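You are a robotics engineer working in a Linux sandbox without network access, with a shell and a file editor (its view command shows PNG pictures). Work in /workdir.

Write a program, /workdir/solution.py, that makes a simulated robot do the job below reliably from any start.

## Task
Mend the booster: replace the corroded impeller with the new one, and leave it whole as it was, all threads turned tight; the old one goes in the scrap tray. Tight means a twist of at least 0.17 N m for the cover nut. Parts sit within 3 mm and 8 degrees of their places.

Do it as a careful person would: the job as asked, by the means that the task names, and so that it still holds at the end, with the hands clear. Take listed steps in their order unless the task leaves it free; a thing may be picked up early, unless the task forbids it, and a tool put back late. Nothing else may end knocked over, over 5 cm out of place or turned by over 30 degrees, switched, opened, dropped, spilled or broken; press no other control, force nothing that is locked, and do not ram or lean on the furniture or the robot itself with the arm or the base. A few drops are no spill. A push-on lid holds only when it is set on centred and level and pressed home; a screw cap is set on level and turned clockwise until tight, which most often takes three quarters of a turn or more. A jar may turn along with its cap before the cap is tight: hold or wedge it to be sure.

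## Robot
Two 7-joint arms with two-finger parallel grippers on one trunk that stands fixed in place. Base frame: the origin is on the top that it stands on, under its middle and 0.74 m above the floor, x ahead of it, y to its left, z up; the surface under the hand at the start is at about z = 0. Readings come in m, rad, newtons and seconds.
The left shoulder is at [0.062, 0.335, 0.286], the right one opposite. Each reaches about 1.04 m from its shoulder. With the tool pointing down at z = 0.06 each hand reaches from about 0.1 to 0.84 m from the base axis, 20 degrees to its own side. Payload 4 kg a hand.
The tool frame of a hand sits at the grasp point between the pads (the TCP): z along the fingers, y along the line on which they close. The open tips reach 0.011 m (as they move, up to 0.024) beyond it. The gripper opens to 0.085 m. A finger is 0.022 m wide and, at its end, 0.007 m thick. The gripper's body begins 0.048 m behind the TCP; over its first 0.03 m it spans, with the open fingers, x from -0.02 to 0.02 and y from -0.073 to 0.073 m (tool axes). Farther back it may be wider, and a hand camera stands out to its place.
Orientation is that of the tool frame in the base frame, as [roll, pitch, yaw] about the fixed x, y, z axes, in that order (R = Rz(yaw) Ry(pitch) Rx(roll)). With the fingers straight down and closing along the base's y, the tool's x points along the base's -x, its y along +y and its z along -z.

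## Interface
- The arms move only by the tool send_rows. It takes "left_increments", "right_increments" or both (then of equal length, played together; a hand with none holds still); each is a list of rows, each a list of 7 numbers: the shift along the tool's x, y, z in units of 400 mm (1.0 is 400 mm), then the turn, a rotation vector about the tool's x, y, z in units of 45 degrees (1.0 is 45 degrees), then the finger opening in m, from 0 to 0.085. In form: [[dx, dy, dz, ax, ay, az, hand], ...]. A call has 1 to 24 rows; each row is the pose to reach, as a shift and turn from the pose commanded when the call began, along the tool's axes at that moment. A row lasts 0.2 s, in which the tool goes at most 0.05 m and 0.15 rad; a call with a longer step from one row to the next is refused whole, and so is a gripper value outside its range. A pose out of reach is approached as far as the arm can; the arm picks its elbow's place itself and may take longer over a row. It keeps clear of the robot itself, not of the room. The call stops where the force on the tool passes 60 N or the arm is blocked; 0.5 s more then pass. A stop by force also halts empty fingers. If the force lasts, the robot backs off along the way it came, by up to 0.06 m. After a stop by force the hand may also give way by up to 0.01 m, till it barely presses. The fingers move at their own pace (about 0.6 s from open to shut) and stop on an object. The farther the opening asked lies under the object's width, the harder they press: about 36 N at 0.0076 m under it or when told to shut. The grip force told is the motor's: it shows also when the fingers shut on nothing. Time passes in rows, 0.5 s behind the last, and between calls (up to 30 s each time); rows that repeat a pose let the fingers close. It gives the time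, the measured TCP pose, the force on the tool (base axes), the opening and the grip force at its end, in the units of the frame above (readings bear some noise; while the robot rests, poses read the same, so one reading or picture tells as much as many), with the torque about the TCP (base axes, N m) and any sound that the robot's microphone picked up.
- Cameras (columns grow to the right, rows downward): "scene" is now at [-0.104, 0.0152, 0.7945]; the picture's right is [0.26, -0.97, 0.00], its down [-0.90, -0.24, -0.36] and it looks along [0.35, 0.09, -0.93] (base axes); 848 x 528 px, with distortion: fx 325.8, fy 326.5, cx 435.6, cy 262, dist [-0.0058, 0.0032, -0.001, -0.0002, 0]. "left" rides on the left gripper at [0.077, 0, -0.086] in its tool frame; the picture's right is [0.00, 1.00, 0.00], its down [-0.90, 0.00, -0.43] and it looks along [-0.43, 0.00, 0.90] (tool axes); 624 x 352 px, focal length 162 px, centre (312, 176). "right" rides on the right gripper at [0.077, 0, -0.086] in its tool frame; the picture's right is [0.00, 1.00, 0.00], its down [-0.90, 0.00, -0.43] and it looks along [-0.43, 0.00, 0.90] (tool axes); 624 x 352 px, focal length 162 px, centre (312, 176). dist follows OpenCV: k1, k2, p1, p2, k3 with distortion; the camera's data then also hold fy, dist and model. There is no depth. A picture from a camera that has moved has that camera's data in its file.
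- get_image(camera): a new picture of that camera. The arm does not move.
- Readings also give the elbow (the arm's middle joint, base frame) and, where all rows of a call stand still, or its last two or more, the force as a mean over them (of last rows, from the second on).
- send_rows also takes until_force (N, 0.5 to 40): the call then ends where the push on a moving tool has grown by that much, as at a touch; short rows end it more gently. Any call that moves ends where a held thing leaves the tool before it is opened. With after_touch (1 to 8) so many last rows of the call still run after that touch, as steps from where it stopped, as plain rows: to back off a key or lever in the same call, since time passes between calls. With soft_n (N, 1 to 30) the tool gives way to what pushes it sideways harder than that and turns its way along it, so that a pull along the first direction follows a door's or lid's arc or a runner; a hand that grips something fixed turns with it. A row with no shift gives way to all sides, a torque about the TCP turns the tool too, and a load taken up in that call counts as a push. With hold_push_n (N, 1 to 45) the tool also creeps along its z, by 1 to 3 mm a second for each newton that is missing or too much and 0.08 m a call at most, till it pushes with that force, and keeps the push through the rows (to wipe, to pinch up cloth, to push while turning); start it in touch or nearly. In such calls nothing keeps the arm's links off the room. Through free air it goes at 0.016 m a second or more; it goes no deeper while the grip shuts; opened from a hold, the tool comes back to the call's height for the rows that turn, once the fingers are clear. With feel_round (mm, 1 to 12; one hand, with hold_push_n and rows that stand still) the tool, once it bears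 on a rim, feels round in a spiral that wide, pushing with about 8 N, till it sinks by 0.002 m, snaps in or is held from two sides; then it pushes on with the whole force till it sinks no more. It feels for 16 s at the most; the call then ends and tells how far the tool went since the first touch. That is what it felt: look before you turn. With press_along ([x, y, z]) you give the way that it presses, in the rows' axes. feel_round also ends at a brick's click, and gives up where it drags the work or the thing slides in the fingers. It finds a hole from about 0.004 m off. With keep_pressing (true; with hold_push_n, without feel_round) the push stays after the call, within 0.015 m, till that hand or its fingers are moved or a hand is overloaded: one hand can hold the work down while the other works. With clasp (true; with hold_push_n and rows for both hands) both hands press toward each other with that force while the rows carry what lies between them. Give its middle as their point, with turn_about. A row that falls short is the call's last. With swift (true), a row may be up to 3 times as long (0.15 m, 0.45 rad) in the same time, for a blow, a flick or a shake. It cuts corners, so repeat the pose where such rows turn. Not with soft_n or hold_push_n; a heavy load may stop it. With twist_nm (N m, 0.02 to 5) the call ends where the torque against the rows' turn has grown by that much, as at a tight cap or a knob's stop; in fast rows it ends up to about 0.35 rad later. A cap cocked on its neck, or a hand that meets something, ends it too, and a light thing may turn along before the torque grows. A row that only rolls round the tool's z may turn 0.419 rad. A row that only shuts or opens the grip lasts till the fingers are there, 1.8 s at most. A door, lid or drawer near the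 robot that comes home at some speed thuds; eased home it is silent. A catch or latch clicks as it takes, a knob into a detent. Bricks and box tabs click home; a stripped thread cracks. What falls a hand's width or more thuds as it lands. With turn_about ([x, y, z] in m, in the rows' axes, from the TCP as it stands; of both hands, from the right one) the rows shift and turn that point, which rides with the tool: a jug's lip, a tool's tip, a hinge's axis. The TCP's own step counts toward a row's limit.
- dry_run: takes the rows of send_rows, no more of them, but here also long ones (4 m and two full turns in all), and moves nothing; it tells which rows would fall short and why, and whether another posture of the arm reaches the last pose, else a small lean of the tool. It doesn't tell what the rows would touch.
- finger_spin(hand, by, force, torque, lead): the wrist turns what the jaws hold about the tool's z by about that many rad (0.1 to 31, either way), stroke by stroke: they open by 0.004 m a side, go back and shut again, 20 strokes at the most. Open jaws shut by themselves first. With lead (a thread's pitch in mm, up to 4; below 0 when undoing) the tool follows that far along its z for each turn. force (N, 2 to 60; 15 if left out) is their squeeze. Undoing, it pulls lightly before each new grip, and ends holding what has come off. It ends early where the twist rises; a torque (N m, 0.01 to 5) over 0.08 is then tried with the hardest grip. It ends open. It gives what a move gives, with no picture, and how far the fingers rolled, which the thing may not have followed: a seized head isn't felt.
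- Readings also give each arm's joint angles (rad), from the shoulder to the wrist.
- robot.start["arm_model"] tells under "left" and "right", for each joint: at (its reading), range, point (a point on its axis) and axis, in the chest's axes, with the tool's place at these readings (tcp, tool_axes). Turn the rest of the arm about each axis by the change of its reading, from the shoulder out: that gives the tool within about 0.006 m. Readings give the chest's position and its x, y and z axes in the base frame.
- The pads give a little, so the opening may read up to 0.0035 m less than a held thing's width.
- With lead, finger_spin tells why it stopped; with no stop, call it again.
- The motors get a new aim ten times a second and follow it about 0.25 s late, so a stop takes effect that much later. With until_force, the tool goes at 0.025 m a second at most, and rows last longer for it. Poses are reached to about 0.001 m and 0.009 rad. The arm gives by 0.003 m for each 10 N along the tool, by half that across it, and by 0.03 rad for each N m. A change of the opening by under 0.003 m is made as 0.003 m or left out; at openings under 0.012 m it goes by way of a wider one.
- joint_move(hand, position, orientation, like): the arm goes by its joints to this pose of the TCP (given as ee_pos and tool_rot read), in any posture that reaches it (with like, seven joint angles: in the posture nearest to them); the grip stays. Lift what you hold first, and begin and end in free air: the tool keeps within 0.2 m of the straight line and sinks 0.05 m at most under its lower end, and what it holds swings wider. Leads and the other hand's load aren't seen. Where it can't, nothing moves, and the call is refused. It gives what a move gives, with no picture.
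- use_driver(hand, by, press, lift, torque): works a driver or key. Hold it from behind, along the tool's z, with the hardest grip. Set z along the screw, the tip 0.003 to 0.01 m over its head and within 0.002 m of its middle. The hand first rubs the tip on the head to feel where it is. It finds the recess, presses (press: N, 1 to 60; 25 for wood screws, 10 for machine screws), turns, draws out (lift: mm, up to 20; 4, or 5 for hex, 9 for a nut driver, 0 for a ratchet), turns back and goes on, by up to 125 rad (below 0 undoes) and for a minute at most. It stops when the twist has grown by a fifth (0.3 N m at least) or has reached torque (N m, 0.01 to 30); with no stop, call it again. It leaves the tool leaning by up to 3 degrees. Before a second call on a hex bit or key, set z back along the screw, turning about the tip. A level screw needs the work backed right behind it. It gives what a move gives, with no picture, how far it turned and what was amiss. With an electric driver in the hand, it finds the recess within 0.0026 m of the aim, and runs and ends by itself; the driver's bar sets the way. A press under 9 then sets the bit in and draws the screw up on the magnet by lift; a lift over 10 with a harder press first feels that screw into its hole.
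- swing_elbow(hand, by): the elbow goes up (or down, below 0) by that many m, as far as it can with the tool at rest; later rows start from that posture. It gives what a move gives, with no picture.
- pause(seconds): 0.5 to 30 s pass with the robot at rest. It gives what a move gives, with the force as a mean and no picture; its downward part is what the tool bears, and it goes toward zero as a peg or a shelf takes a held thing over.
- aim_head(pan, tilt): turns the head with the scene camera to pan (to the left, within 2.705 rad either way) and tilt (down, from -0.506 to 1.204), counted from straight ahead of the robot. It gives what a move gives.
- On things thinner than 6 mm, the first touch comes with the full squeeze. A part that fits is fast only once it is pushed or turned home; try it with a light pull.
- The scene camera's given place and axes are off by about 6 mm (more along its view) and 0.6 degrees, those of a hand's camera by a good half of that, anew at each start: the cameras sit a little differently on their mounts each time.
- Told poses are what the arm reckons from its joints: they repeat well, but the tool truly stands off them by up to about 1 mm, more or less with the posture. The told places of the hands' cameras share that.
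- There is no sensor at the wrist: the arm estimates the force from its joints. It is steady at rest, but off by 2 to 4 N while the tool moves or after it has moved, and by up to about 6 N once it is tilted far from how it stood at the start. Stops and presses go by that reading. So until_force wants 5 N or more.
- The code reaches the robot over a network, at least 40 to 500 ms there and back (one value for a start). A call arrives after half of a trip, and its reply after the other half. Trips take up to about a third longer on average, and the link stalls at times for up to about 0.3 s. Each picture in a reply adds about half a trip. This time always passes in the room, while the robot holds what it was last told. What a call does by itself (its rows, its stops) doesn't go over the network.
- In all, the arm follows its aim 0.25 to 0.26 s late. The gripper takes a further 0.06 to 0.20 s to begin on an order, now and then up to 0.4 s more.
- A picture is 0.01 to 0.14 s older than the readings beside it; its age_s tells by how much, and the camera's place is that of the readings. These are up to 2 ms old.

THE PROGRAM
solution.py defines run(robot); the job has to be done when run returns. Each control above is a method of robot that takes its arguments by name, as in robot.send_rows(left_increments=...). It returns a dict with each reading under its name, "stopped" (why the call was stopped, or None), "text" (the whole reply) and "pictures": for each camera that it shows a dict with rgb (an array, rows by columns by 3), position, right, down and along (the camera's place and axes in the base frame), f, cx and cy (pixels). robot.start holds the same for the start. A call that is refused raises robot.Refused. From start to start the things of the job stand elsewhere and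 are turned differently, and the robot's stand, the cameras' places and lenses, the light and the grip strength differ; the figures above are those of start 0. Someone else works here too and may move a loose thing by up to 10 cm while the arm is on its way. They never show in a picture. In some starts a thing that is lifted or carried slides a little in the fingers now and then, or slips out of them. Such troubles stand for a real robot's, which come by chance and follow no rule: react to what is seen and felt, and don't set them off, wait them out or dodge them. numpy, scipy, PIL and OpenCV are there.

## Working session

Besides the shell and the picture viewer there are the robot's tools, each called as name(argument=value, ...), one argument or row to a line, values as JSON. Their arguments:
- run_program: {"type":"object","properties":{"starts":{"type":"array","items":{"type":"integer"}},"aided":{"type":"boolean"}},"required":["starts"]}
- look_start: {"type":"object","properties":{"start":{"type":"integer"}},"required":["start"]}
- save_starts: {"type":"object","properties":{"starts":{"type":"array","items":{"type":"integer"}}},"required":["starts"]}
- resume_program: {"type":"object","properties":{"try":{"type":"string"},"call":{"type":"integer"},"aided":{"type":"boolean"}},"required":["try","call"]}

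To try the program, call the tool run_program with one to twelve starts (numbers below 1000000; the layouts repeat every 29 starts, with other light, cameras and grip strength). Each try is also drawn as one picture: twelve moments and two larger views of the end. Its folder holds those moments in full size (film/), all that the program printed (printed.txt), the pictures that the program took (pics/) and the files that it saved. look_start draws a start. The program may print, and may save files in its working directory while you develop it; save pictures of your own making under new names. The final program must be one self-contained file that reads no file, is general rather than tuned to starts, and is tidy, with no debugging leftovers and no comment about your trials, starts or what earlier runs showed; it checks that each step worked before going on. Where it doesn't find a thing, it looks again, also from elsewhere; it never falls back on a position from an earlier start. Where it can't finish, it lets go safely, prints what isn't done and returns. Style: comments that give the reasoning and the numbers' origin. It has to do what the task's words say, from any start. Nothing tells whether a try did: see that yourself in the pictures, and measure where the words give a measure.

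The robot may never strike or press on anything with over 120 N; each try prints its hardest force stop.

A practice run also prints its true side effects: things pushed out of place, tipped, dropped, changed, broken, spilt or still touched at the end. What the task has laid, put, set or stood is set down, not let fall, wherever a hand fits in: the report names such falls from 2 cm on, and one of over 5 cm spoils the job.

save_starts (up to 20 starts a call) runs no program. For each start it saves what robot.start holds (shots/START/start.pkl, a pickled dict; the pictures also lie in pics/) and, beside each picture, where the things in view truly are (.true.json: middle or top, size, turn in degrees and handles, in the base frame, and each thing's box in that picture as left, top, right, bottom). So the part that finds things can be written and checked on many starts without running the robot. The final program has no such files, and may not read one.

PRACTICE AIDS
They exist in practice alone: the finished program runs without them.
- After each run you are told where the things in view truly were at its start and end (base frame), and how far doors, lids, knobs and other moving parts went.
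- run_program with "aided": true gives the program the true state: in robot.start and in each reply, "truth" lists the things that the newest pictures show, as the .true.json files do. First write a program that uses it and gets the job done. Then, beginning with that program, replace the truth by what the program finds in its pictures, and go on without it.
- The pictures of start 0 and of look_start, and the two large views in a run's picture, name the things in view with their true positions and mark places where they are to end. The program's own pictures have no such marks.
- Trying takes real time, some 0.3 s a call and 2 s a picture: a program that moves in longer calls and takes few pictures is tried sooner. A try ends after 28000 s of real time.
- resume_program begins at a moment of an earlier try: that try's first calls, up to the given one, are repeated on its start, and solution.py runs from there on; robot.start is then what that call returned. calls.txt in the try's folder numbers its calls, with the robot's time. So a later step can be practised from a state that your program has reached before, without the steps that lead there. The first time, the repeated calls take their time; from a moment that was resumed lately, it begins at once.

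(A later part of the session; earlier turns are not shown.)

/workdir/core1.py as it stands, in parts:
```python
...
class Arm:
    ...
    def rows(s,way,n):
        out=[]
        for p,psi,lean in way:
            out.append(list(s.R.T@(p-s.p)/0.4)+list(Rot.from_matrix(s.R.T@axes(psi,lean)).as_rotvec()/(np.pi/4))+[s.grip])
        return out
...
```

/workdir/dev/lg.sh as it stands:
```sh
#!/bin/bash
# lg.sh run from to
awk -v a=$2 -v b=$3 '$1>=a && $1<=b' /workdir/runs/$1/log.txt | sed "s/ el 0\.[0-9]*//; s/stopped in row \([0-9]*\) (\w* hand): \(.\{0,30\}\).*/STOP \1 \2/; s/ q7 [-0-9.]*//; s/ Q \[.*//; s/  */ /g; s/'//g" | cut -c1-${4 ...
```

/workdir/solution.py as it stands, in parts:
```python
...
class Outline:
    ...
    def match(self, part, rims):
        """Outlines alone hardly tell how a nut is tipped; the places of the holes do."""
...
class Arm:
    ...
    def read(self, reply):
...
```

run_program(
  starts=[116,117,118,119,120,121,122,123,124,125,126,137],
  aided=true,
)

```text
start 116: the program ran to its end; ended at 1146 s after 552 calls; force stops 0; side effects: none; picture: runs/031_start116/film.png
truly, at the start (base frame, m): new impeller middle [0.057, -0.104, 0.012], turned 173.0 degrees; pump cover middle [0.189, -0.08, 0.166], turned -90.0 degrees; cover nut middle [0.227, -0.127, 0.167], turned -90.0 degrees; cover nut middle [0.227, -0.033, 0.167], turned -90.0 degrees; cover nut middle [0.146, -0.08, 0.167], turned -90.0 degrees; booster scrap top [0.21, 0.12, 0.004], turned -90.0 degrees; leaflet middle [0.511, 0.07, 0.133], turned -99.0 degrees; thumb nut middle [0.289, -0.392, 0.008], turned -90.0 degrees; thumb nut middle [0.346, -0.392, 0.008], turned -90.0 degrees; thumb nut middle [0.232, -0.392, 0.008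], turned -90.0 degrees
truly, at the end (base frame, m): new impeller middle [0.2, -0.08, 0.153], turned 90.0 degrees; pump cover middle [0.19, -0.08, 0.166], turned -90.0 degrees; cover nut middle [0.227, -0.127, 0.167], turned 98.0 degrees; cover nut middle [0.227, -0.033, 0.167], turned 58.0 degrees; cover nut middle [0.146, -0.08, 0.167], turned 125.0 degrees; corroded impeller middle [0.205, 0.12, 0.016], turned -160.0 degrees; booster scrap top [0.21, 0.12, 0.004], turned -90.0 degrees; white slat middle [0.365, -0.535, 0.033], turned -90.0 degrees; green slat middle [0.323, -0.535, 0.033], turned -90.0 degrees; thumb nut middle [0.346, -0.392, 0.008], turned -90.0 degrees; white slat middle [0.281, -0.535, 0.033], turned -90.0 degrees; thumb nut middle [0.289, -0.392, 0.008], turned -90.0 degrees; white slat middle [0.239, -0.535, 0.033], turned -90.0 degrees; thumb nut middle [0.232, -0.392, 0.008], turned -90.0 degrees; slat board middle [0.26, -0.535, 0.009], turned -90.0 degrees
INJ 193 corroded impeller slipped out of the hand; 248 new impeller lies where the hand cannot get at it; The booster is mended.
clock 1146.3

start 117: the program ran to its end; ended at 1081 s after 487 calls; force stops 0; side effects: none; picture: runs/031_start117/film.png
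truly, at the start (base frame, m): new impeller middle [0.167, -0.202, 0.012], turned -44.0 degrees; pump cover middle [0.239, -0.08, 0.166], turned -90.0 degrees; cover nut middle [0.277, -0.127, 0.167], turned -90.0 degrees; cover nut middle [0.277, -0.033, 0.167], turned -90.0 degrees; cover nut middle [0.196, -0.08, 0.167], turned -90.0 degrees; booster scrap top [0.26, 0.12, 0.004], turned -90.0 degrees; leaflet middle [0.524, 0.064, 0.133], turned -83.0 degrees; scrap tray middle [0.26, 0.12, 0.014], turned -90.0 degrees
truly, at the end (base frame, m): new impeller middle [0.25, -0.08, 0.153], turned 0.0 degrees; pump cover middle [0.239, -0.08, 0.166], turned -90.0 degrees; cover nut middle [0.277, -0.127, 0.167], turned 125.0 degrees; cover nut middle [0.277, -0.033, 0.167], turned 103.0 degrees; cover nut middle [0.196, -0.08, 0.167], turned 93.0 degrees; corroded impeller middle [0.261, 0.124, 0.016], turned -123.0 degrees; booster scrap top [0.26, 0.122, 0.004], turned -90.0 degrees; white slat middle [0.415, -0.535, 0.033], turned -90.0 degrees; green slat middle [0.373, -0.535, 0.033], turned -90.0 degrees; white slat middle [0.331, -0.535, 0.033], turned -90.0 degrees; thumb nut middle [0.396, -0.392, 0.008], turned -90.0 degrees; white slat middle [0.289, -0.535, 0.033], turned -90.0 degrees; thumb nut middle [0.339, -0.392, 0.008], turned -90.0 degrees; green slat middle [0.247, -0.535, 0.033], turned -90.0 degrees; thumb nut middle [0.282, -0.392, 0.008], turned -90.0 degrees; slat board middle [0.31, -0.535, 0.009], turned -90.0 degrees
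INJ 199 corroded impeller slipped out of the hand; 259 new impeller does not stand where it was seen; The booster is mended.
clock 1081.2

start 118: the program ran to its end; ended at 1343 s after 675 calls; force stops 0; side effects: none; picture: runs/031_start118/film.png
truly, at the start (base frame, m): new impeller middle [0.309, -0.196, 0.012], turned -3.0 degrees; pump cover middle [0.239, -0.03, 0.166], turned -90.0 degrees; cover nut middle [0.277, -0.077, 0.167], turned -90.0 degrees; cover nut middle [0.277, 0.017, 0.167], turned -90.0 degrees; cover nut middle [0.196, -0.03, 0.167], turned -90.0 degrees; booster scrap top [0.26, 0.17, 0.004], turned -90.0 degrees; leaflet middle [0.485, 0.202, 0.133], turned -96.0 degrees; thumb nut middle [0.339, -0.342, 0.008], turned -90.0 degrees; thumb nut middle [0.282, -0.342, 0.008], turned -90.0 degrees; thumb nut middle [0.396, -0.342, 0.008], turned -90.0 degrees; thumb nut middle [0.225, -0.342, 0.008], turned -90.0 degrees; scrap tray middle [0.26, 0.17, 0.014], turned -90.0 degrees
truly, at the end (base frame, m): new impeller middle [0.25, -0.03, 0.153], turned 1.0 degrees; pump cover middle [0.24, -0.03, 0.166], turned -90.0 degrees; cover nut middle [0.277, -0.077, 0.167], turned 113.0 degrees; cover nut middle [0.277, 0.017, 0.167], turned 114.0 degrees; cover nut middle [0.196, -0.03, 0.167], turned 87.0 degrees; corroded impeller middle [0.264, 0.148, 0.016], turned 5.0 degrees; booster scrap top [0.251, 0.152, 0.004], turned -91.0 degrees; white slat middle [0.415, -0.485, 0.033], turned -90.0 degrees; green slat middle [0.373, -0.485, 0.033], turned -90.0 degrees; white slat middle [0.331, -0.485, 0.033], turned -90.0 degrees; white slat middle [0.289, -0.485, 0.033], turned -90.0 degrees; green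 slat middle [0.247, -0.485, 0.033], turned -90.0 degrees; leaflet middle [0.485, 0.202, 0.133], turned -96.0 degrees; thumb nut middle [0.396, -0.342, 0.008], turned -90.0 degrees; slat board middle [0.31, -0.485, 0.009], turned -90.0 degrees; thumb nut middle [0.339, -0.342, 0.008], turned -90.0 degrees
INJ 200 corroded impeller slipped out of the hand; 238 corroded impeller is not between the fingers; 306 corroded impeller is lost or out of reach; 349 corroded impeller is not between the fingers; 417 new impeller slid in the fingers; 479 cover slipped out of the hand; The booster is mended.
clock 1342.8

start 119: the program ran to its end; ended at 1044 s after 517 calls; force stops 0; side effects: none; picture: runs/031_start119/film.png
truly, at the start (base frame, m): new impeller middle [0.269, -0.274, 0.012], turned -157.0 degrees; pump cover middle [0.239, -0.03, 0.166], turned -90.0 degrees; cover nut middle [0.277, -0.077, 0.167], turned -90.0 degrees; cover nut middle [0.277, 0.017, 0.167], turned -90.0 degrees; cover nut middle [0.196, -0.03, 0.167], turned -90.0 degrees; booster scrap top [0.26, 0.17, 0.004], turned -90.0 degrees; leaflet middle [0.489, 0.127, 0.133], turned -101.0 degrees; scrap tray middle [0.26, 0.17, 0.014], turned -90.0 degrees
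truly, at the end (base frame, m): new impeller middle [0.25, -0.03, 0.153], turned -179.0 degrees; pump cover middle [0.239, -0.029, 0.166], turned -90.0 degrees; cover nut middle [0.277, -0.077, 0.167], turned 82.0 degrees; cover nut middle [0.277, 0.017, 0.167], turned 52.0 degrees; cover nut middle [0.196, -0.03, 0.167], turned 120.0 degrees; corroded impeller middle [0.26, 0.175, 0.016], turned -87.0 degrees; booster scrap top [0.26, 0.174, 0.004], turned -91.0 degrees; white slat middle [0.415, -0.485, 0.033], turned -90.0 degrees; green slat middle [0.373, -0.485, 0.033], turned -90.0 degrees; white slat middle [0.331, -0.485, 0.033], turned -90.0 degrees; white slat middle [0.289, -0.485, 0.033], turned -90.0 degrees; green slat middle [0.247, -0.485, 0.033], turned -90.0 degrees; thumb nut middle [0.396, -0.342, 0.008], turned -90.0 degrees; slat board middle [0.31, -0.485, 0.009], turned -90.0 degrees; thumb nut middle [0.339, -0.342, 0.008], turned -90.0 degrees; white slat middle [0.205, -0.485, 0.033], turned -90.0 degrees
INJ 216 corroded impeller slipped out of the hand; The booster is mended.
clock 1043.5

start 120: the program ran to its end; ended at 1098 s after 447 calls; force stops 0; side effects: booster worn was dropped, not set down; picture: runs/031_start120/film.png
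truly, at the start (base frame, m): new impeller middle [0.245, -0.198, 0.012], turned 1.0 degrees; pump cover middle [0.239, -0.03, 0.166], turned -90.0 degrees; cover nut middle [0.277, -0.077, 0.167], turned -90.0 degrees; cover nut middle [0.277, 0.017, 0.167], turned -90.0 degrees; cover nut middle [0.196, -0.03, 0.167], turned -90.0 degrees; booster scrap top [0.256, 0.113, 0.004], turned -175.0 degrees; leaflet middle [0.511, 0.146, 0.133], turned -77.0 degrees; thumb nut middle [0.282, -0.342, 0.008], turned -90.0 degrees; thumb nut middle [0.339, -0.342, 0.008], turned -90.0 degrees; scrap tray middle [0.256, 0.113, 0.014], turned -175.0 degrees
truly, at the end (base frame, m): new impeller middle [0.25, -0.03, 0.153], turned 89.0 degrees; pump cover middle [0.24, -0.03, 0.166], turned -90.0 degrees; cover nut middle [0.277, -0.077, 0.167], turned 81.0 degrees; cover nut middle [0.277, 0.017, 0.167], turned 110.0 degrees; cover nut middle [0.196, -0.03, 0.167], turned 94.0 degrees; corroded impeller middle [0.256, 0.112, 0.016], turned -145.0 degrees; booster scrap top [0.256, 0.114, 0.004], turned -175.0 degrees; white slat middle [0.415, -0.485, 0.033], turned -90.0 degrees; green slat middle [0.373, -0.485, 0.033], turned -90.0 degrees; white slat middle [0.331, -0.485, 0.033], turned -90.0 degrees; white slat middle [0.289, -0.485, 0.033], turned -90.0 degrees; green slat middle [0.247, -0.485, 0.033], turned -90.0 degrees; thumb nut middle [0.396, -0.342, 0.008], turned -90.0 degrees; slat board middle [0.31, -0.485, 0.009], turned -90.0 degrees; thumb nut middle [0.339, -0.342, 0.008], turned -90.0 degrees; white slat middle [0.205, -0.485, 0.033], turned -90.0 degrees
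INJ 201 corroded impeller slipped out of the hand; The booster is mended.
clock 1098.0

start 121: the program ran to its end; ended at 1232 s after 547 calls; force stops 0; side effects: none; picture: runs/031_start121/film.png
truly, at the start (base frame, m): new impeller middle [0.11, -0.239, 0.012], turned 98.0 degrees; pump cover middle [0.139, -0.08, 0.166], turned -90.0 degrees; cover nut middle [0.177, -0.127, 0.167], turned -90.0 degrees; cover nut middle [0.177, -0.033, 0.167], turned -90.0 degrees; cover nut middle [0.096, -0.08, 0.167], turned -90.0 degrees; booster scrap top [0.16, 0.12, 0.004], turned -90.0 degrees; white slat middle [0.315, -0.535, 0.033], turned -90.0 degrees; green slat middle [0.273, -0.535, 0.033], turned -90.0 degrees; white slat middle [0.231, -0.535, 0.033], turned -90.0 degrees; leaflet middle [0.434, 0.038, 0.133], turned -70.0 degrees; white slat middle [0.189, -0.535, 0.033], turned -90.0 degrees; thumb nut middle [0.296, -0.392, 0.008], turned -90.0 degrees; slat board middle [0.21, -0.535, 0.009], turned -90.0 degrees; thumb nut middle [0.239, -0.392, 0.008], turned -90.0 degrees; green slat middle [0.147, -0.535, 0.033], turned -90.0 degrees; leaflet middle [0.676, -0.425, 0.133], turned 90.0 degrees
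truly, at the end (base frame, m): new impeller middle [0.15, -0.08, 0.153], turned 1.0 degrees; pump cover middle [0.139, -0.079, 0.166], turned -90.0 degrees; cover nut middle [0.177, -0.127, 0.167], turned 49.0 degrees; cover nut middle [0.177, -0.033, 0.167], turned 139.0 degrees; cover nut middle [0.096, -0.08, 0.167], turned -11.0 degrees; corroded impeller middle [0.161, 0.122, 0.016], turned -103.0 degrees; booster scrap top [0.16, 0.12, 0.004], turned -90.0 degrees; white slat middle [0.315, -0.535, 0.033], turned -90.0 degrees; green slat middle [0.273, -0.535, 0.033], turned -90.0 degrees; thumb nut middle [0.296, -0.392, 0.008], turned -90.0 degrees; white slat middle [0.231, -0.535, 0.033], turned -90.0 degrees; thumb nut middle [0.239, -0.392, 0.008], turned -90.0 degrees
237 new impeller slid in the fingers; 420 third nut slipped out of the hand; The booster is mended.
clock 1231.7

start 122: the program ran to its end; ended at 718 s after 391 calls; force stops 0; side effects: booster worn was dropped, not set down; picture: runs/031_start122/film.png
truly, at the start (base frame, m): new impeller middle [0.003, -0.126, 0.012], turned 123.0 degrees; pump cover middle [0.189, -0.08, 0.166], turned -90.0 degrees; cover nut middle [0.227, -0.127, 0.167], turned -90.0 degrees; cover nut middle [0.227, -0.033, 0.167], turned -90.0 degrees; cover nut middle [0.146, -0.08, 0.167], turned -90.0 degrees; booster scrap top [0.21, 0.12, 0.004], turned -90.0 degrees; leaflet middle [0.396, 0.036, 0.133], turned -94.0 degrees; thumb nut middle [0.289, -0.392, 0.008], turned -90.0 degrees; thumb nut middle [0.232, -0.392, 0.008], turned -90.0 degrees; thumb nut middle [0.346, -0.392, 0.008], turned -90.0 degrees
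truly, at the end (base frame, m): new impeller middle [0.003, -0.126, 0.012], turned 123.0 degrees; pump cover middle [0.5, -0.41, 0.016], turned 176.0 degrees; cover nut middle [0.36, -0.28, 0.009], turned -62.0 degrees; cover nut middle [0.48, -0.261, 0.009], turned -80.0 degrees; cover nut middle [0.42, -0.32, 0.009], turned -51.0 degrees; corroded impeller middle [0.19, 0.02, 0.016], turned 24.0 degrees; booster scrap top [0.209, 0.136, 0.004], turned -92.0 degrees; white slat middle [0.365, -0.535, 0.033], turned -90.0 degrees; green slat middle [0.323, -0.535, 0.033], turned -90.0 degrees; thumb nut middle [0.346, -0.392, 0.008], turned -90.0 degrees; white slat middle [0.281, -0.535, 0.033], turned -90.0 degrees; thumb nut middle [0.289, -0.392, 0.008], turned -90.0 degrees; white slat middle [0.239, -0.535, 0.033], turned -90.0 degrees; thumb nut middle [0.232, -0.392, 0.008], turned -90.0 degrees
INJ 251 corroded impeller slipped out of the hand; 316 corroded impeller is lost or out of reach; 384 corroded impeller is lost or out of reach; Stopped, as the corroded impeller is lost or out of reach. Not done: lay the corroded impeller in the tray; fit the new impeller; fit the cover; screw the first nut tight; screw the second nut tight; screw the third nut tight
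clock 717.8

start 123: the program ran to its end; ended at 873 s after 397 calls; force stops 0; side effects: none; picture: runs/031_start123/film.png
truly, at the start (base frame, m): new impeller middle [0.298, -0.208, 0.012], turned 95.0 degrees; pump cover middle [0.239, -0.03, 0.166], turned -90.0 degrees; cover nut middle [0.277, -0.077, 0.167], turned -90.0 degrees; cover nut middle [0.277, 0.017, 0.167], turned -90.0 degrees; cover nut middle [0.196, -0.03, 0.167], turned -90.0 degrees; booster scrap top [0.274, 0.115, 0.004], turned 3.0 degrees; leaflet middle [0.482, 0.28, 0.133], turned -86.0 degrees; scrap tray middle [0.274, 0.115, 0.014], turned 3.0 degrees; thumb nut middle [0.282, -0.342, 0.008], turned -90.0 degrees; thumb nut middle [0.339, -0.342, 0.008], turned -90.0 degrees
truly, at the end (base frame, m): new impeller middle [0.25, -0.03, 0.153], turned -179.0 degrees; pump cover middle [0.24, -0.03, 0.166], turned -90.0 degrees; cover nut middle [0.277, -0.077, 0.167], turned 105.0 degrees; cover nut middle [0.277, 0.017, 0.167], turned 117.0 degrees; cover nut middle [0.196, -0.03, 0.167], turned 122.0 degrees; corroded impeller middle [0.275, 0.113, 0.016], turned -115.0 degrees; booster scrap top [0.274, 0.115, 0.004], turned 3.0 degrees; leaflet middle [0.482, 0.28, 0.133], turned -86.0 degrees; white slat middle [0.415, -0.485, 0.033], turned -90.0 degrees; green slat middle [0.373, -0.485, 0.033], turned -90.0 degrees; white slat middle [0.331, -0.485, 0.033], turned -90.0 degrees; white slat middle [0.289, -0.485, 0.033], turned -90.0 degrees; green slat middle [0.247, -0.485, 0.033], turned -90.0 degrees; thumb nut middle [0.396, -0.342, 0.008], turned -90.0 degrees; slat board middle [0.31, -0.485, 0.009], turned -90.0 degrees; thumb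 nut middle [0.339, -0.342, 0.008], turned -90.0 degrees
The booster is mended.
clock 872.5

start 124: the program ran to its end; ended at 1530 s after 824 calls; force stops 0; side effects: none; picture: runs/031_start124/film.png
truly, at the start (base frame, m): new impeller middle [0.09, -0.181, 0.012], turned 21.0 degrees; pump cover middle [0.239, -0.13, 0.166], turned -90.0 degrees; cover nut middle [0.277, -0.177, 0.167], turned -90.0 degrees; cover nut middle [0.277, -0.083, 0.167], turned -90.0 degrees; cover nut middle [0.196, -0.13, 0.167], turned -90.0 degrees; booster scrap top [0.26, 0.07, 0.004], turned -90.0 degrees; leaflet middle [0.562, 0.074, 0.133], turned -91.0 degrees; green slat middle [0.373, -0.585, 0.033], turned -90.0 degrees; white slat middle [0.415, -0.585, 0.033], turned -90.0 degrees; white slat middle [0.331, -0.585, 0.033], turned -90.0 degrees; white slat middle [0.289, -0.585, 0.033], turned -90.0 degrees; thumb nut middle [0.396, -0.442, 0.008], turned -90.0 degrees; thumb nut middle [0.339, -0.442, 0.008], turned -90.0 degrees; green slat middle [0.247, -0.585, 0.033], turned -90.0 degrees; slat board middle [0.31, -0.585, 0.009], turned -90.0 degrees; thumb nut middle [0.282, -0.442, 0.008], turned -90.0 degrees
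truly, at the end (base frame, m): pump cover middle [0.24, -0.13, 0.166], turned -90.0 degrees; cover nut middle [0.277, -0.177, 0.167], turned -20.0 degrees; cover nut middle [0.277, -0.083, 0.167], turned 111.0 degrees; cover nut middle [0.196, -0.13, 0.167], turned 148.0 degrees; corroded impeller middle [0.259, 0.084, 0.016], turned -126.0 degrees; booster scrap top [0.259, 0.084, 0.004], turned -91.0 degrees; thumb nut middle [0.396, -0.442, 0.008], turned -90.0 degrees; thumb nut middle [0.351, -0.476, 0.008], turned -71.0 degrees; green slat middle [0.373, -0.585, 0.033], turned -90.0 degrees; white slat middle [0.415, -0.585, 0.033], turned -90.0 degrees; white slat middle [0.331, -0.585, 0.033], turned -90.0 degrees; thumb nut middle [0.282, -0.442, 0.008], turned -90.0 degrees; white slat middle [0.289, -0.585, 0.033], turned -90.0 degrees; green slat middle [0.247, -0.585, 0.033], turned -90.0 degrees; thumb nut middle [0.225, -0.442, 0.008], turned -90.0 degrees
123 second nut slipped out of the hand; 162 second nut is not clear for the fingers; INJ 355 corroded impeller slipped out of the hand; 506 corroded impeller is not between the fingers; 579 corroded impeller is not between the fingers; The booster is mended.
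clock 1529.6

start 125: the program ran to its end; ended at 1108 s after 529 calls; force stops 0; side effects: booster worn was dropped, not set down; picture: runs/031_start125/film.png
truly, at the start (base frame, m): new impeller middle [0.472, -0.195, 0.012], turned -130.0 degrees; pump cover middle [0.239, -0.13, 0.166], turned -90.0 degrees; cover nut middle [0.277, -0.177, 0.167], turned -90.0 degrees; cover nut middle [0.277, -0.083, 0.167], turned -90.0 degrees; cover nut middle [0.196, -0.13, 0.167], turned -90.0 degrees; booster scrap top [0.26, 0.07, 0.004], turned -90.0 degrees; leaflet middle [0.493, 0.124, 0.133], turned -89.0 degrees; white slat middle [0.415, -0.585, 0.033], turned -90.0 degrees; green slat middle [0.373, -0.585, 0.033], turned -90.0 degrees; thumb nut middle [0.396, -0.442, 0.008], turned -90.0 degrees; white slat middle [0.331, -0.585, 0.033], turned -90.0 degrees; thumb nut middle [0.339, -0.442, 0.008], turned -90.0 degrees; white slat middle [0.289, -0.585, 0.033], turned -90.0 degrees; thumb nut middle [0.282, -0.442, 0.008], turned -90.0 degrees; slat board middle [0.31, -0.585, 0.009], turned -90.0 degrees; green slat middle [0.247, -0.585, 0.033], turned -90.0 degrees
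truly, at the end (base frame, m): new impeller middle [0.25, -0.13, 0.153], turned -91.0 degrees; pump cover middle [0.24, -0.13, 0.166], turned -90.0 degrees; cover nut middle [0.277, -0.177, 0.167], turned 124.0 degrees; cover nut middle [0.277, -0.083, 0.167], turned 107.0 degrees; cover nut middle [0.196, -0.13, 0.167], turned 173.0 degrees; corroded impeller middle [0.256, 0.088, 0.016], turned 102.0 degrees; booster scrap top [0.26, 0.07, 0.004], turned -90.0 degrees; thumb nut middle [0.396, -0.442, 0.008], turned -90.0 degrees; thumb nut middle [0.339, -0.442, 0.008], turned -90.0 degrees; green slat middle [0.373, -0.585, 0.033], turned -90.0 degrees; white slat middle [0.415, -0.585, 0.033], turned -90.0 degrees; white slat middle [0.331, -0.585, 0.033], turned -90.0 degrees; thumb nut middle [0.282, -0.442, 0.008], turned -90.0 degrees; white slat middle [0.289, -0.585, 0.033], turned -90.0 degrees; green slat middle [0.247, -0.585, 0.033], turned -90.0 degrees; thumb nut middle [0.225, -0.442, 0.008], turned -90.0 degrees
123 second nut slipped out of the hand; INJ 227 corroded impeller slipped out of the hand; 312 first nut slipped out of the hand; 449 third nut is not between the fingers; The booster is mended.
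clock 1107.8

start 126: the program ran to its end; ended at 1035 s after 453 calls; force stops 0; side effects: none; picture: runs/031_start126/film.png
truly, at the start (base frame, m): new impeller middle [0.432, -0.153, 0.012], turned 108.0 degrees; pump cover middle [0.239, -0.03, 0.166], turned -90.0 degrees; cover nut middle [0.277, -0.077, 0.167], turned -90.0 degrees; cover nut middle [0.277, 0.017, 0.167], turned -90.0 degrees; cover nut middle [0.196, -0.03, 0.167], turned -90.0 degrees; booster scrap top [0.26, 0.17, 0.004], turned -90.0 degrees; leaflet middle [0.464, 0.202, 0.133], turned -100.0 degrees; scrap tray middle [0.26, 0.17, 0.014], turned -90.0 degrees; thumb nut middle [0.339, -0.342, 0.008], turned -90.0 degrees; thumb nut middle [0.396, -0.342, 0.008], turned -90.0 degrees; thumb nut middle [0.282, -0.342, 0.008], turned -90.0 degrees
truly, at the end (base frame, m): new impeller middle [0.25, -0.03, 0.153], turned -179.0 degrees; pump cover middle [0.24, -0.029, 0.166], turned -90.0 degrees; cover nut middle [0.277, -0.077, 0.167], turned 82.0 degrees; cover nut middle [0.277, 0.017, 0.167], turned -16.0 degrees; cover nut middle [0.196, -0.03, 0.167], turned 82.0 degrees; corroded impeller middle [0.258, 0.169, 0.016], turned -112.0 degrees; booster scrap top [0.26, 0.17, 0.004], turned -90.0 degrees; green slat middle [0.373, -0.485, 0.033], turned -90.0 degrees; white slat middle [0.415, -0.485, 0.033], turned -90.0 degrees; white slat middle [0.331, -0.485, 0.033], turned -90.0 degrees; white slat middle [0.289, -0.485, 0.033], turned -90.0 degrees; leaflet middle [0.464, 0.202, 0.133], turned -100.0 degrees; green slat middle [0.247, -0.485, 0.033], turned -90.0 degrees; thumb nut middle [0.396, -0.342, 0.008], turned -90.0 degrees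; slat board middle [0.31, -0.485, 0.009], turned -90.0 degrees; thumb nut middle [0.339, -0.342, 0.008], turned -90.0 degrees
The booster is mended.
clock 1035.1

start 137: the program ran to its end; ended at 863 s after 433 calls; force stops 0; side effects: booster worn was dropped, not set down; picture: runs/031_start137/film.png
truly, at the start (base frame, m): new impeller middle [0.214, 0.366, 0.012], turned 13.0 degrees; pump cover middle [0.24, 0.57, 0.166], turned -90.0 degrees; cover nut middle [0.277, 0.523, 0.167], turned -90.0 degrees; cover nut middle [0.277, 0.617, 0.167], turned -90.0 degrees; cover nut middle [0.196, 0.57, 0.167], turned -90.0 degrees; booster scrap top [0.26, 0.77, 0.004], turned -90.0 degrees; green slat middle [0.373, 0.115, 0.033], turned -90.0 degrees; white slat middle [0.415, 0.115, 0.033], turned -90.0 degrees; white slat middle [0.331, 0.115, 0.033], turned -90.0 degrees; white slat middle [0.289, 0.115, 0.033], turned -90.0 degrees; green slat middle [0.247, 0.115, 0.033], turned -90.0 degrees; slat board middle [0.31, 0.115, 0.009], turned -90.0 degrees; white slat middle [0.205, 0.115, 0.033], turned -90.0 degrees; scrap tray middle [0.26, 0.77, 0.014], turned -90.0 degrees
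truly, at the end (base frame, m): new impeller middle [0.214, 0.366, 0.012], turned 13.0 degrees; pump cover middle [0.502, 0.395, 0.016], turned -124.0 degrees; cover nut middle [0.37, 0.69, 0.009], turned 30.0 degrees; cover nut middle [0.349, 0.429, 0.009], turned -61.0 degrees; cover nut middle [0.411, 0.469, 0.009], turned -16.0 degrees; corroded impeller middle [0.238, 0.695, 0.016], turned 131.0 degrees; booster scrap top [0.261, 0.78, 0.004], turned -91.0 degrees
INJ 194 corroded impeller slipped out of the hand; 307 corroded impeller is lost or out of reach; 427 corroded impeller is lost or out of reach; Stopped, as the corroded impeller is lost or out of reach. Not done: lay the corroded impeller in the tray; fit the new impeller; fit the cover; screw the first nut tight; screw the second nut tight; screw the third nut tight
clock 862.9
```

```bash
cd /workdir; for a in "122 251 320" "137 194 310" "118 200 420" "124 355 660"; do set -- $a; echo == $1; dev/lg.sh 031_start$1 $2 $3 175 | grep "fit_lie\|> grip\|!!\|STOP\|< plan_grasp\|< search\|> park" | head -34; done; cp solution.py dev/keep.py; echo "def run(robot):
    robot.pause(seconds=2)" > solution.py
```

```text
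== 122
 251 505.2 !! lay_in_tray Astray the corroded impeller slipped out of the hand
 252 506.4 > park
 285 551.0 fit_lie 3 (<corroded impeller [0.1902 0.0184 0.0156] -34.6 axis [ 0.63 0.21 -0.75]>,0.834) base 0.0000 TRUE d=[ 0.2 -1.6 -0.4] yaw 24.0 tilt 139 3.4s
 285 551.0 < search True 
 285 551.0 > park
 316 596.2 fit_lie 3 (<corroded impeller [0.1901 0.0169 0.0166] -21.7 axis [ 0.66 0.22 -0.72]>,0.802) base 0.0000 TRUE d=[ 0.1 -3.1 0.6] yaw 24.0 tilt 139 2.0s
 316 596.2 < search True 
 316 596.2 !! retrieve Lost the corroded impeller is lost or out of reach
 317 600.4 > park
 320 612.4 > park
== 137
 194 483.1 !! lay_in_tray Astray the corroded impeller slipped out of the hand
 195 484.2 > park
 228 534.6 fit_lie 3 (<corroded impeller [0.2372 0.6963 0.0174] 87.6 axis [ 0.12 0.71 -0.69]>,0.271) base 0.0000 TRUE d=[-0.8 1.3 1.4] yaw 131.0 tilt 138 3.9s
 254 577.5 fit_lie 3 (<corroded impeller [0.2371 0.6967 0.0187] 159.5 axis [ 0.13 0.75 -0.65]>,0.251) base 0.0000 TRUE d=[-0.9 1.7 2.7] yaw 131.0 tilt 138 3.0s
 280 618.9 fit_lie 4 (<corroded impeller [0.2375 0.6959 0.0183] 80.7 axis [ 0.13 0.74 -0.66]>,0.286) base 0.0000 TRUE d=[-0.5 0.9 2.3] yaw 131.0 tilt 138 4.5s
 303 654.0 < search False 
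 303 654.0 > park
 307 668.0 < search False 
 307 668.0 !! retrieve Lost the corroded impeller is lost or out of reach
 308 669.0 > park
 310 671.4 > park
== 118
 200 455.9 !! lay_in_tray Astray the corroded impeller slipped out of the hand
 201 457.0 > park
 232 504.4 fit_lie 3 (<corroded impeller [0.2383 0.0537 0.0164] -9.2 axis [ 0.34 -0.6 -0.72]>,1.203) base 0.0000 no truth 3.6s
 232 504.4 < search True 
 233 504.4 < plan_grasp (([0.234 0.065 0.04 ] h1.82 l-0.35),0.057) 
 235 517.9 > grip <corroded impeller [0.2383 0.0537 0.0164] 350.8 axis [ 0.34 -0.6 -0.72]> ([0.234 0.065 0.04 ] h1.82 l-0.35) 0.057
 238 524.4 !! grip Astray the corroded impeller is not between the fingers
 239 526.3 > park
 273 576.6 fit_lie 3 (<corroded impeller [0.2352 0.0651 0.017 ] -93.6 axis [ 0.71 -0.01 -0.71]>,0.943) base 0.0000 no truth 3.5s
 273 576.6 < search True 
 273 576.6 > park
 306 627.0 fit_lie 2 (<corroded impeller [0.2371 0.0621 0.016 ] 29.8 axis [ 0.61 -0.08 -0.79]>,0.813) base 0.0005 TRUE d=[ 2.1 -2.9 -0. ] yaw 85.0 tilt 137 1.6s
 306 627.0 < search True 
 306 627.0 !! retrieve Lost the corroded impeller is lost or out of reach
 307 630.9 > park
 310 641.0 > park
 343 682.1 fit_lie 3 (<corroded impeller [0.235 0.0648 0.0163] 110.3 axis [ 0.69 -0. -0.73]>,0.897) base 0.0000 TRUE d=[-0. -0.2 0.3] yaw 85.0 tilt 137 3.4s
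 343 682.1 < search True 
 345 682.1 < plan_grasp (([0.222 0.069 0.038] h-0.53 l0.50),0.057) 
 346 690.8 > grip <corroded impeller [0.235 0.0648 0.0163] 380.3 axis [ 0.69 -0. -0.73]> ([0.222 0.069 0.038] h-0.53 l0.50) 0.057
 349 697.4 go r 1 [0.2206 0.086 0.054 ] h-0.511 F [-0.8, 0.8, 4.4] Tz -0.38 w 0.0 36.1 STOP 1 the held thing left the tool; 
 349 697.4 !! grip Astray the corroded impeller is not between the fingers
 350 698.9 > park
 383 747.6 fit_lie 3 (<corroded impeller [0.2339 0.0557 0.012 ] -30.0 axis [ 0. -0.05 -1. ]>,1.082) base 0.0000 TRUE d=[-1.1 -1.3 -0. ] yaw 81.0 tilt 180 2.0s
 383 747.6 < search True 
 384 747.6 < plan_grasp (([0.235 0.062 0.037] h1.36 l-0.35),0.057) 
 386 758.3 > grip <corroded impeller [0.2339 0.0557 0.012 ] 420.0 axis [ 0. -0.05 -1. ]> ([0.235 0.062 0.037] h1.36 l-0.35) 0.057
 399 781.7 go r 13 [0.2287 0.153 0.0444] h-0.200 F [0.2, 0.7, -0.8] Tz -0.4 w 0.0563 37.8 {until_force: 6} STOP 13 the force on the tool changed 
 406 789.2 < plan_grasp (([ 0.306 -0.194 0.036] h0.52 l0.00),0.021) 
 409 794.8 > grip <new impeller [ 0.3089 -0.1959 0.0115] -2.5> ([ 0.309 -0.196 0.036] h0.52 l0.00) 0.021
 417 807.9 !! see_in_hand Trouble the new impeller slid in the fingers
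 420 816.5 go r 13 [ 0.3302 -0.1699 0.0376] h0.543 F [0.0, -0.1, 0.0] Tz -0.15 w 0.0213 44.6 {until_force: 6} STOP 11 the force on the tool changed 
== 124
 355 683.7 !! lay_in_tray Astray the corroded impeller slipped out of the hand
 356 684.9 > park
 389 728.0 fit_lie 3 (<corroded impeller [ 0.2449 -0.0076 0.0277] -12.4 axis [ 0.01 -0.67 0.74]>,0.441) base 0.0000 TRUE d=[-0.1 1.4 1.7] yaw -135.0 tilt 37 2.4s
 411 760.0 fit_lie 4 (<corroded impeller [ 0.2461 -0.0076 0.0279] 43.6 axis [-0.01 -0.69 0.73]>,0.478) base 0.0000 TRUE d=[1.1 1.4 1.9] yaw -135.0 tilt 37 2.4s
 446 809.2 fit_lie 4 (<corroded impeller [ 0.2456 -0.0084 0.0276] 56.1 axis [-0. -0.67 0.75]>,0.465) base 0.0000 TRUE d=[0.6 0.6 1.6] yaw -135.0 tilt 37 2.4s
 470 840.3 fit_lie 3 (<corroded impeller [0.2762 0.3137 0.2281] -242.9 axis [ 0.32 -0.16 0.93]>,0.403) base 0.2072 no truth 1.6s
 500 883.9 fit_lie 3 (<corroded impeller [0.3222 0.2847 0.2274] -145.9 axis [-0. 0. 1.]>,0.557) base 0.2159 no truth 2.0s
 500 883.9 < search True 
 501 883.9 < plan_grasp (([0.321 0.281 0.251] h1.17 l0.20),0.021) 
 503 893.3 > grip <corroded impeller [0.3222 0.2847 0.2274] 304.1 axis [-0. 0. 1.]> ([0.321 0.281 0.251] h1.17 l0.20) 0.021
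 506 898.9 !! grip Astray the corroded impeller is not between the fingers
 507 900.1 > park
 544 952.9 fit_lie 3 (<corroded impeller [ 0.2447 -0.0076 0.0278] 19.3 axis [ 0.02 -0.68 0.73]>,0.441) base 0.0000 TRUE d=[-0.3 1.4 1.8] yaw -135.0 tilt 37 1.7s
 571 993.4 fit_lie 4 (<corroded impeller [ 0.2456 -0.008 0.0278] 75.5 axis [-0.01 -0.68 0.73]>,0.479) base 0.0000 TRUE d=[0.6 1. 1.8] yaw -135.0 tilt 37 3.0s
 571 993.4 < search True 
 572 993.4 < plan_grasp (([ 0.246 -0.014 0.053] h1.04 l0.00),0.021) 
 574 1004.0 > grip <corroded impeller [ 0.2456 -0.008 0.0278] 345.5 axis [-0.01 -0.68 0.73]> ([ 0.246 -0.014 0.053] h1.04 l0.00) 0.021
 579 1011.1 go r 1 [ 0.2456 -0.0145 0.0524] h1.036 F [0.3, -0.4, 2.0] Tz 0.21 w 0.0 30.0 STOP 1 the held thing left the tool; 
 579 1011.1 !! grip Astray the corroded impeller is not between the fingers
 580 1012.0 > park
 613 1056.0 fit_lie 3 (<corroded impeller [ 0.2511 -0.0182 0.0115] 41.6 axis [0. 0. 1.]>,0.838) base 0.0000 TRUE d=[ 1.1 0.8 -0.5] yaw -101.0 tilt 0 2.1s
 613 1056.0 < search True 
 616 1056.0 < plan_grasp (([ 0.251 -0.015 0.035] h1.69 l-0.20),0.021) 
 617 1056.0 < plan_grasp (([ 0.251 -0.015 0.035] h1.57 l-0.20),0.021) 
 621 1066.6 > grip <corroded impeller [ 0.2507 -0.018 0.0115] 350.5> ([ 0.251 -0.014 0.035] h1.57 l-0.20) 0.021
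 633 1086.3 go r 13 [0.2611 0.0865 0.0393] h1.123 F [1.6, -1.3, 1.4] Tz 0.12 w 0.0221 38.1 {until_force: 6} STOP 13 the force on the tool changed 
 640 1090.2 < plan_grasp (([ 0.097 -0.172 0.036] h1.83 l-0.35),0.021) 
 643 1095.5 > grip <new impeller [ 0.0899 -0.1804 0.0115] 19.9> ([ 0.088 -0.174 0.036] h1.83 l-0.35) 0.021
 652 1115.3 go r 13 [ 0.3575 -0.3496 0.0354] h-0.050 F [1.3, 1.4, 1.1] Tz 0.18 w 0.0216 38.2 {until_force: 6} STOP 12 the force on the tool changed 
 655 1117.4 < plan_grasp (([ 0.351 -0.349 0.036] h0.00 l0.00),0.021) 
 658 1119.7 > grip <new impeller [ 0.3515 -0.3494 0.0115] -91.0> ([ 0.351 -0.349 0.036] h0.00 l0.00) 0.021
```

resume_program(
  try="031_start120",
  call=206,
)

```text
start 120: the program ran to its end; ended at 524 s after 1 calls; force stops 0; side effects: booster worn was dropped, not set down; picture: runs/032_start120/film.png
truly, at the start (base frame, m): new impeller middle [0.245, -0.198, 0.012], turned 1.0 degrees; pump cover middle [0.239, -0.03, 0.166], turned -90.0 degrees; cover nut middle [0.277, -0.077, 0.167], turned -90.0 degrees; cover nut middle [0.277, 0.017, 0.167], turned -90.0 degrees; cover nut middle [0.196, -0.03, 0.167], turned -90.0 degrees; booster scrap top [0.256, 0.113, 0.004], turned -175.0 degrees; leaflet middle [0.511, 0.146, 0.133], turned -77.0 degrees; thumb nut middle [0.282, -0.342, 0.008], turned -90.0 degrees; thumb nut middle [0.339, -0.342, 0.008], turned -90.0 degrees; scrap tray middle [0.256, 0.113, 0.014], turned -175.0 degrees
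truly, at the end (base frame, m): new impeller middle [0.245, -0.198, 0.012], turned 1.0 degrees; pump cover middle [0.522, -0.265, 0.016], turned -122.0 degrees; cover nut middle [0.351, -0.189, 0.009], turned -47.0 degrees; cover nut middle [0.449, -0.169, 0.009], turned -32.0 degrees; cover nut middle [0.39, -0.13, 0.009], turned -63.0 degrees; corroded impeller middle [0.23, 0.202, 0.012], turned -107.0 degrees; booster scrap top [0.256, 0.114, 0.004], turned -175.0 degrees; white slat middle [0.415, -0.485, 0.033], turned -90.0 degrees; green slat middle [0.373, -0.485, 0.033], turned -90.0 degrees; white slat middle [0.331, -0.485, 0.033], turned -90.0 degrees; white slat middle [0.289, -0.485, 0.033], turned -90.0 degrees; green slat middle [0.247, -0.485, 0.033], turned -90.0 degrees; thumb nut middle [0.396, -0.342, 0.008], turned -90.0 degrees; slat board middle [0.31, -0.485, 0.009], turned -90.0 degrees; thumb nut middle [0.339, -0.342, 0.008], turned -90.0 degrees; white slat middle [0.205, -0.485, 0.033], turned -90.0 degrees
```

```bash
cd /workdir && cp dev/keep.py solution.py; cat > dev/t24.py <<'E'
import glob,re,os,collections,numpy as np
C=collections.Counter();N=0;rows=[]
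for d in sorted(glob.glob('/workdir/runs/0[2-9][0-9]_*/log.txt')):
    run=d.split('/')[-2]
    if int(run[:3])<20 or run[:3] in('022','030','032'): continue
    N+=1;L=open(d).read().split('\n');inj={l.split()[0] for l in L if 'INJECT' in l};g=None;path=0;last=None;t0=0
    for i,l in enumerate(L):
        m=re.match(r'\s*(\d+)\s+([\d.]+)\s+go \w \d+ \[(.*?)\].* w (\S+) (\S+)',l)
        if m:
            p=np.array([float(x) for x in m[3].split()]);w,f=float(m[4]),float(m[5])
            if f>20 and w>0.012 and g is None: g=p;t0=float(m[2])
            if f<20: g=None
            last=p;t=float(m[2])
        m=re.match(r'\s*(\d+).*!! \w+ \w+ the (?:first |second |third )?(.*)',l)
        if m and m[1] not in inj:
            C[m[2]]+=1
            if 'slipped' in m[2] and g is not None: rows.append((run,m[2][:8],np.hypot(*(last-g)[:2]),last[2],t-t0))
print(N);[print(v,k) for k,v in C.most_common()]
for k in('nut slip','cover sl','corroded','new impe'): print(k,' '.join('%.2f/%.2f'%r[2:4] for r in rows if r[1]==k))
E
python3 dev/t24.py
```

```text
67
30 nut slipped out of the hand
11 cover slipped out of the hand
10 new impeller slid in the fingers
9 cover slid in the fingers
9 corroded impeller is not between the fingers
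7 new impeller lies where the hand cannot get at it
6 new impeller slipped out of the hand
5 nut slid in the fingers
5 corroded impeller slipped out of the hand
5 corroded impeller is lost or out of reach
4 nut is lost or out of reach
4 nut is not between the fingers
4 new impeller does not stand where it was seen
3 nut does not stand where it was seen
3 arm was stopped on its way
2 cover is not between the fingers
2 new impeller is not between the fingers
1 cover lies where the hand cannot get at it
1 nut lies where the hand cannot get at it
1 nut is not clear for the fingers
nut slip 0.00/0.14 0.09/0.22 0.06/0.18 0.00/0.14 0.23/0.09 0.05/0.24 0.23/0.23 0.14/0.22 0.15/0.24 0.20/0.24 0.04/0.22 0.00/0.15 0.00/0.25 0.00/0.25 0.00/0.25 0.00/0.26 0.00/0.25 0.25/0.17 0.04/0.24 0.03/0.24 0.14/0.26 0.12/0.08 0.02/0.09 0.00/0.20 0.00/0.22 0.00/0.09 0.30/0.24 0.05/0.22 0.15/0.05 0.00/0.14
cover sl 0.09/0.24 0.30/0.14 0.00/0.17 0.00/0.22 0.36/0.05 0.27/0.34 0.00/0.18 0.00/0.12
corroded 0.07/0.23 0.01/0.23 0.01/0.23 0.14/0.23 0.00/0.09
new impe 0.32/0.24 0.00/0.20 0.00/0.20 0.04/0.23 0.00/0.20 0.22/0.16
```

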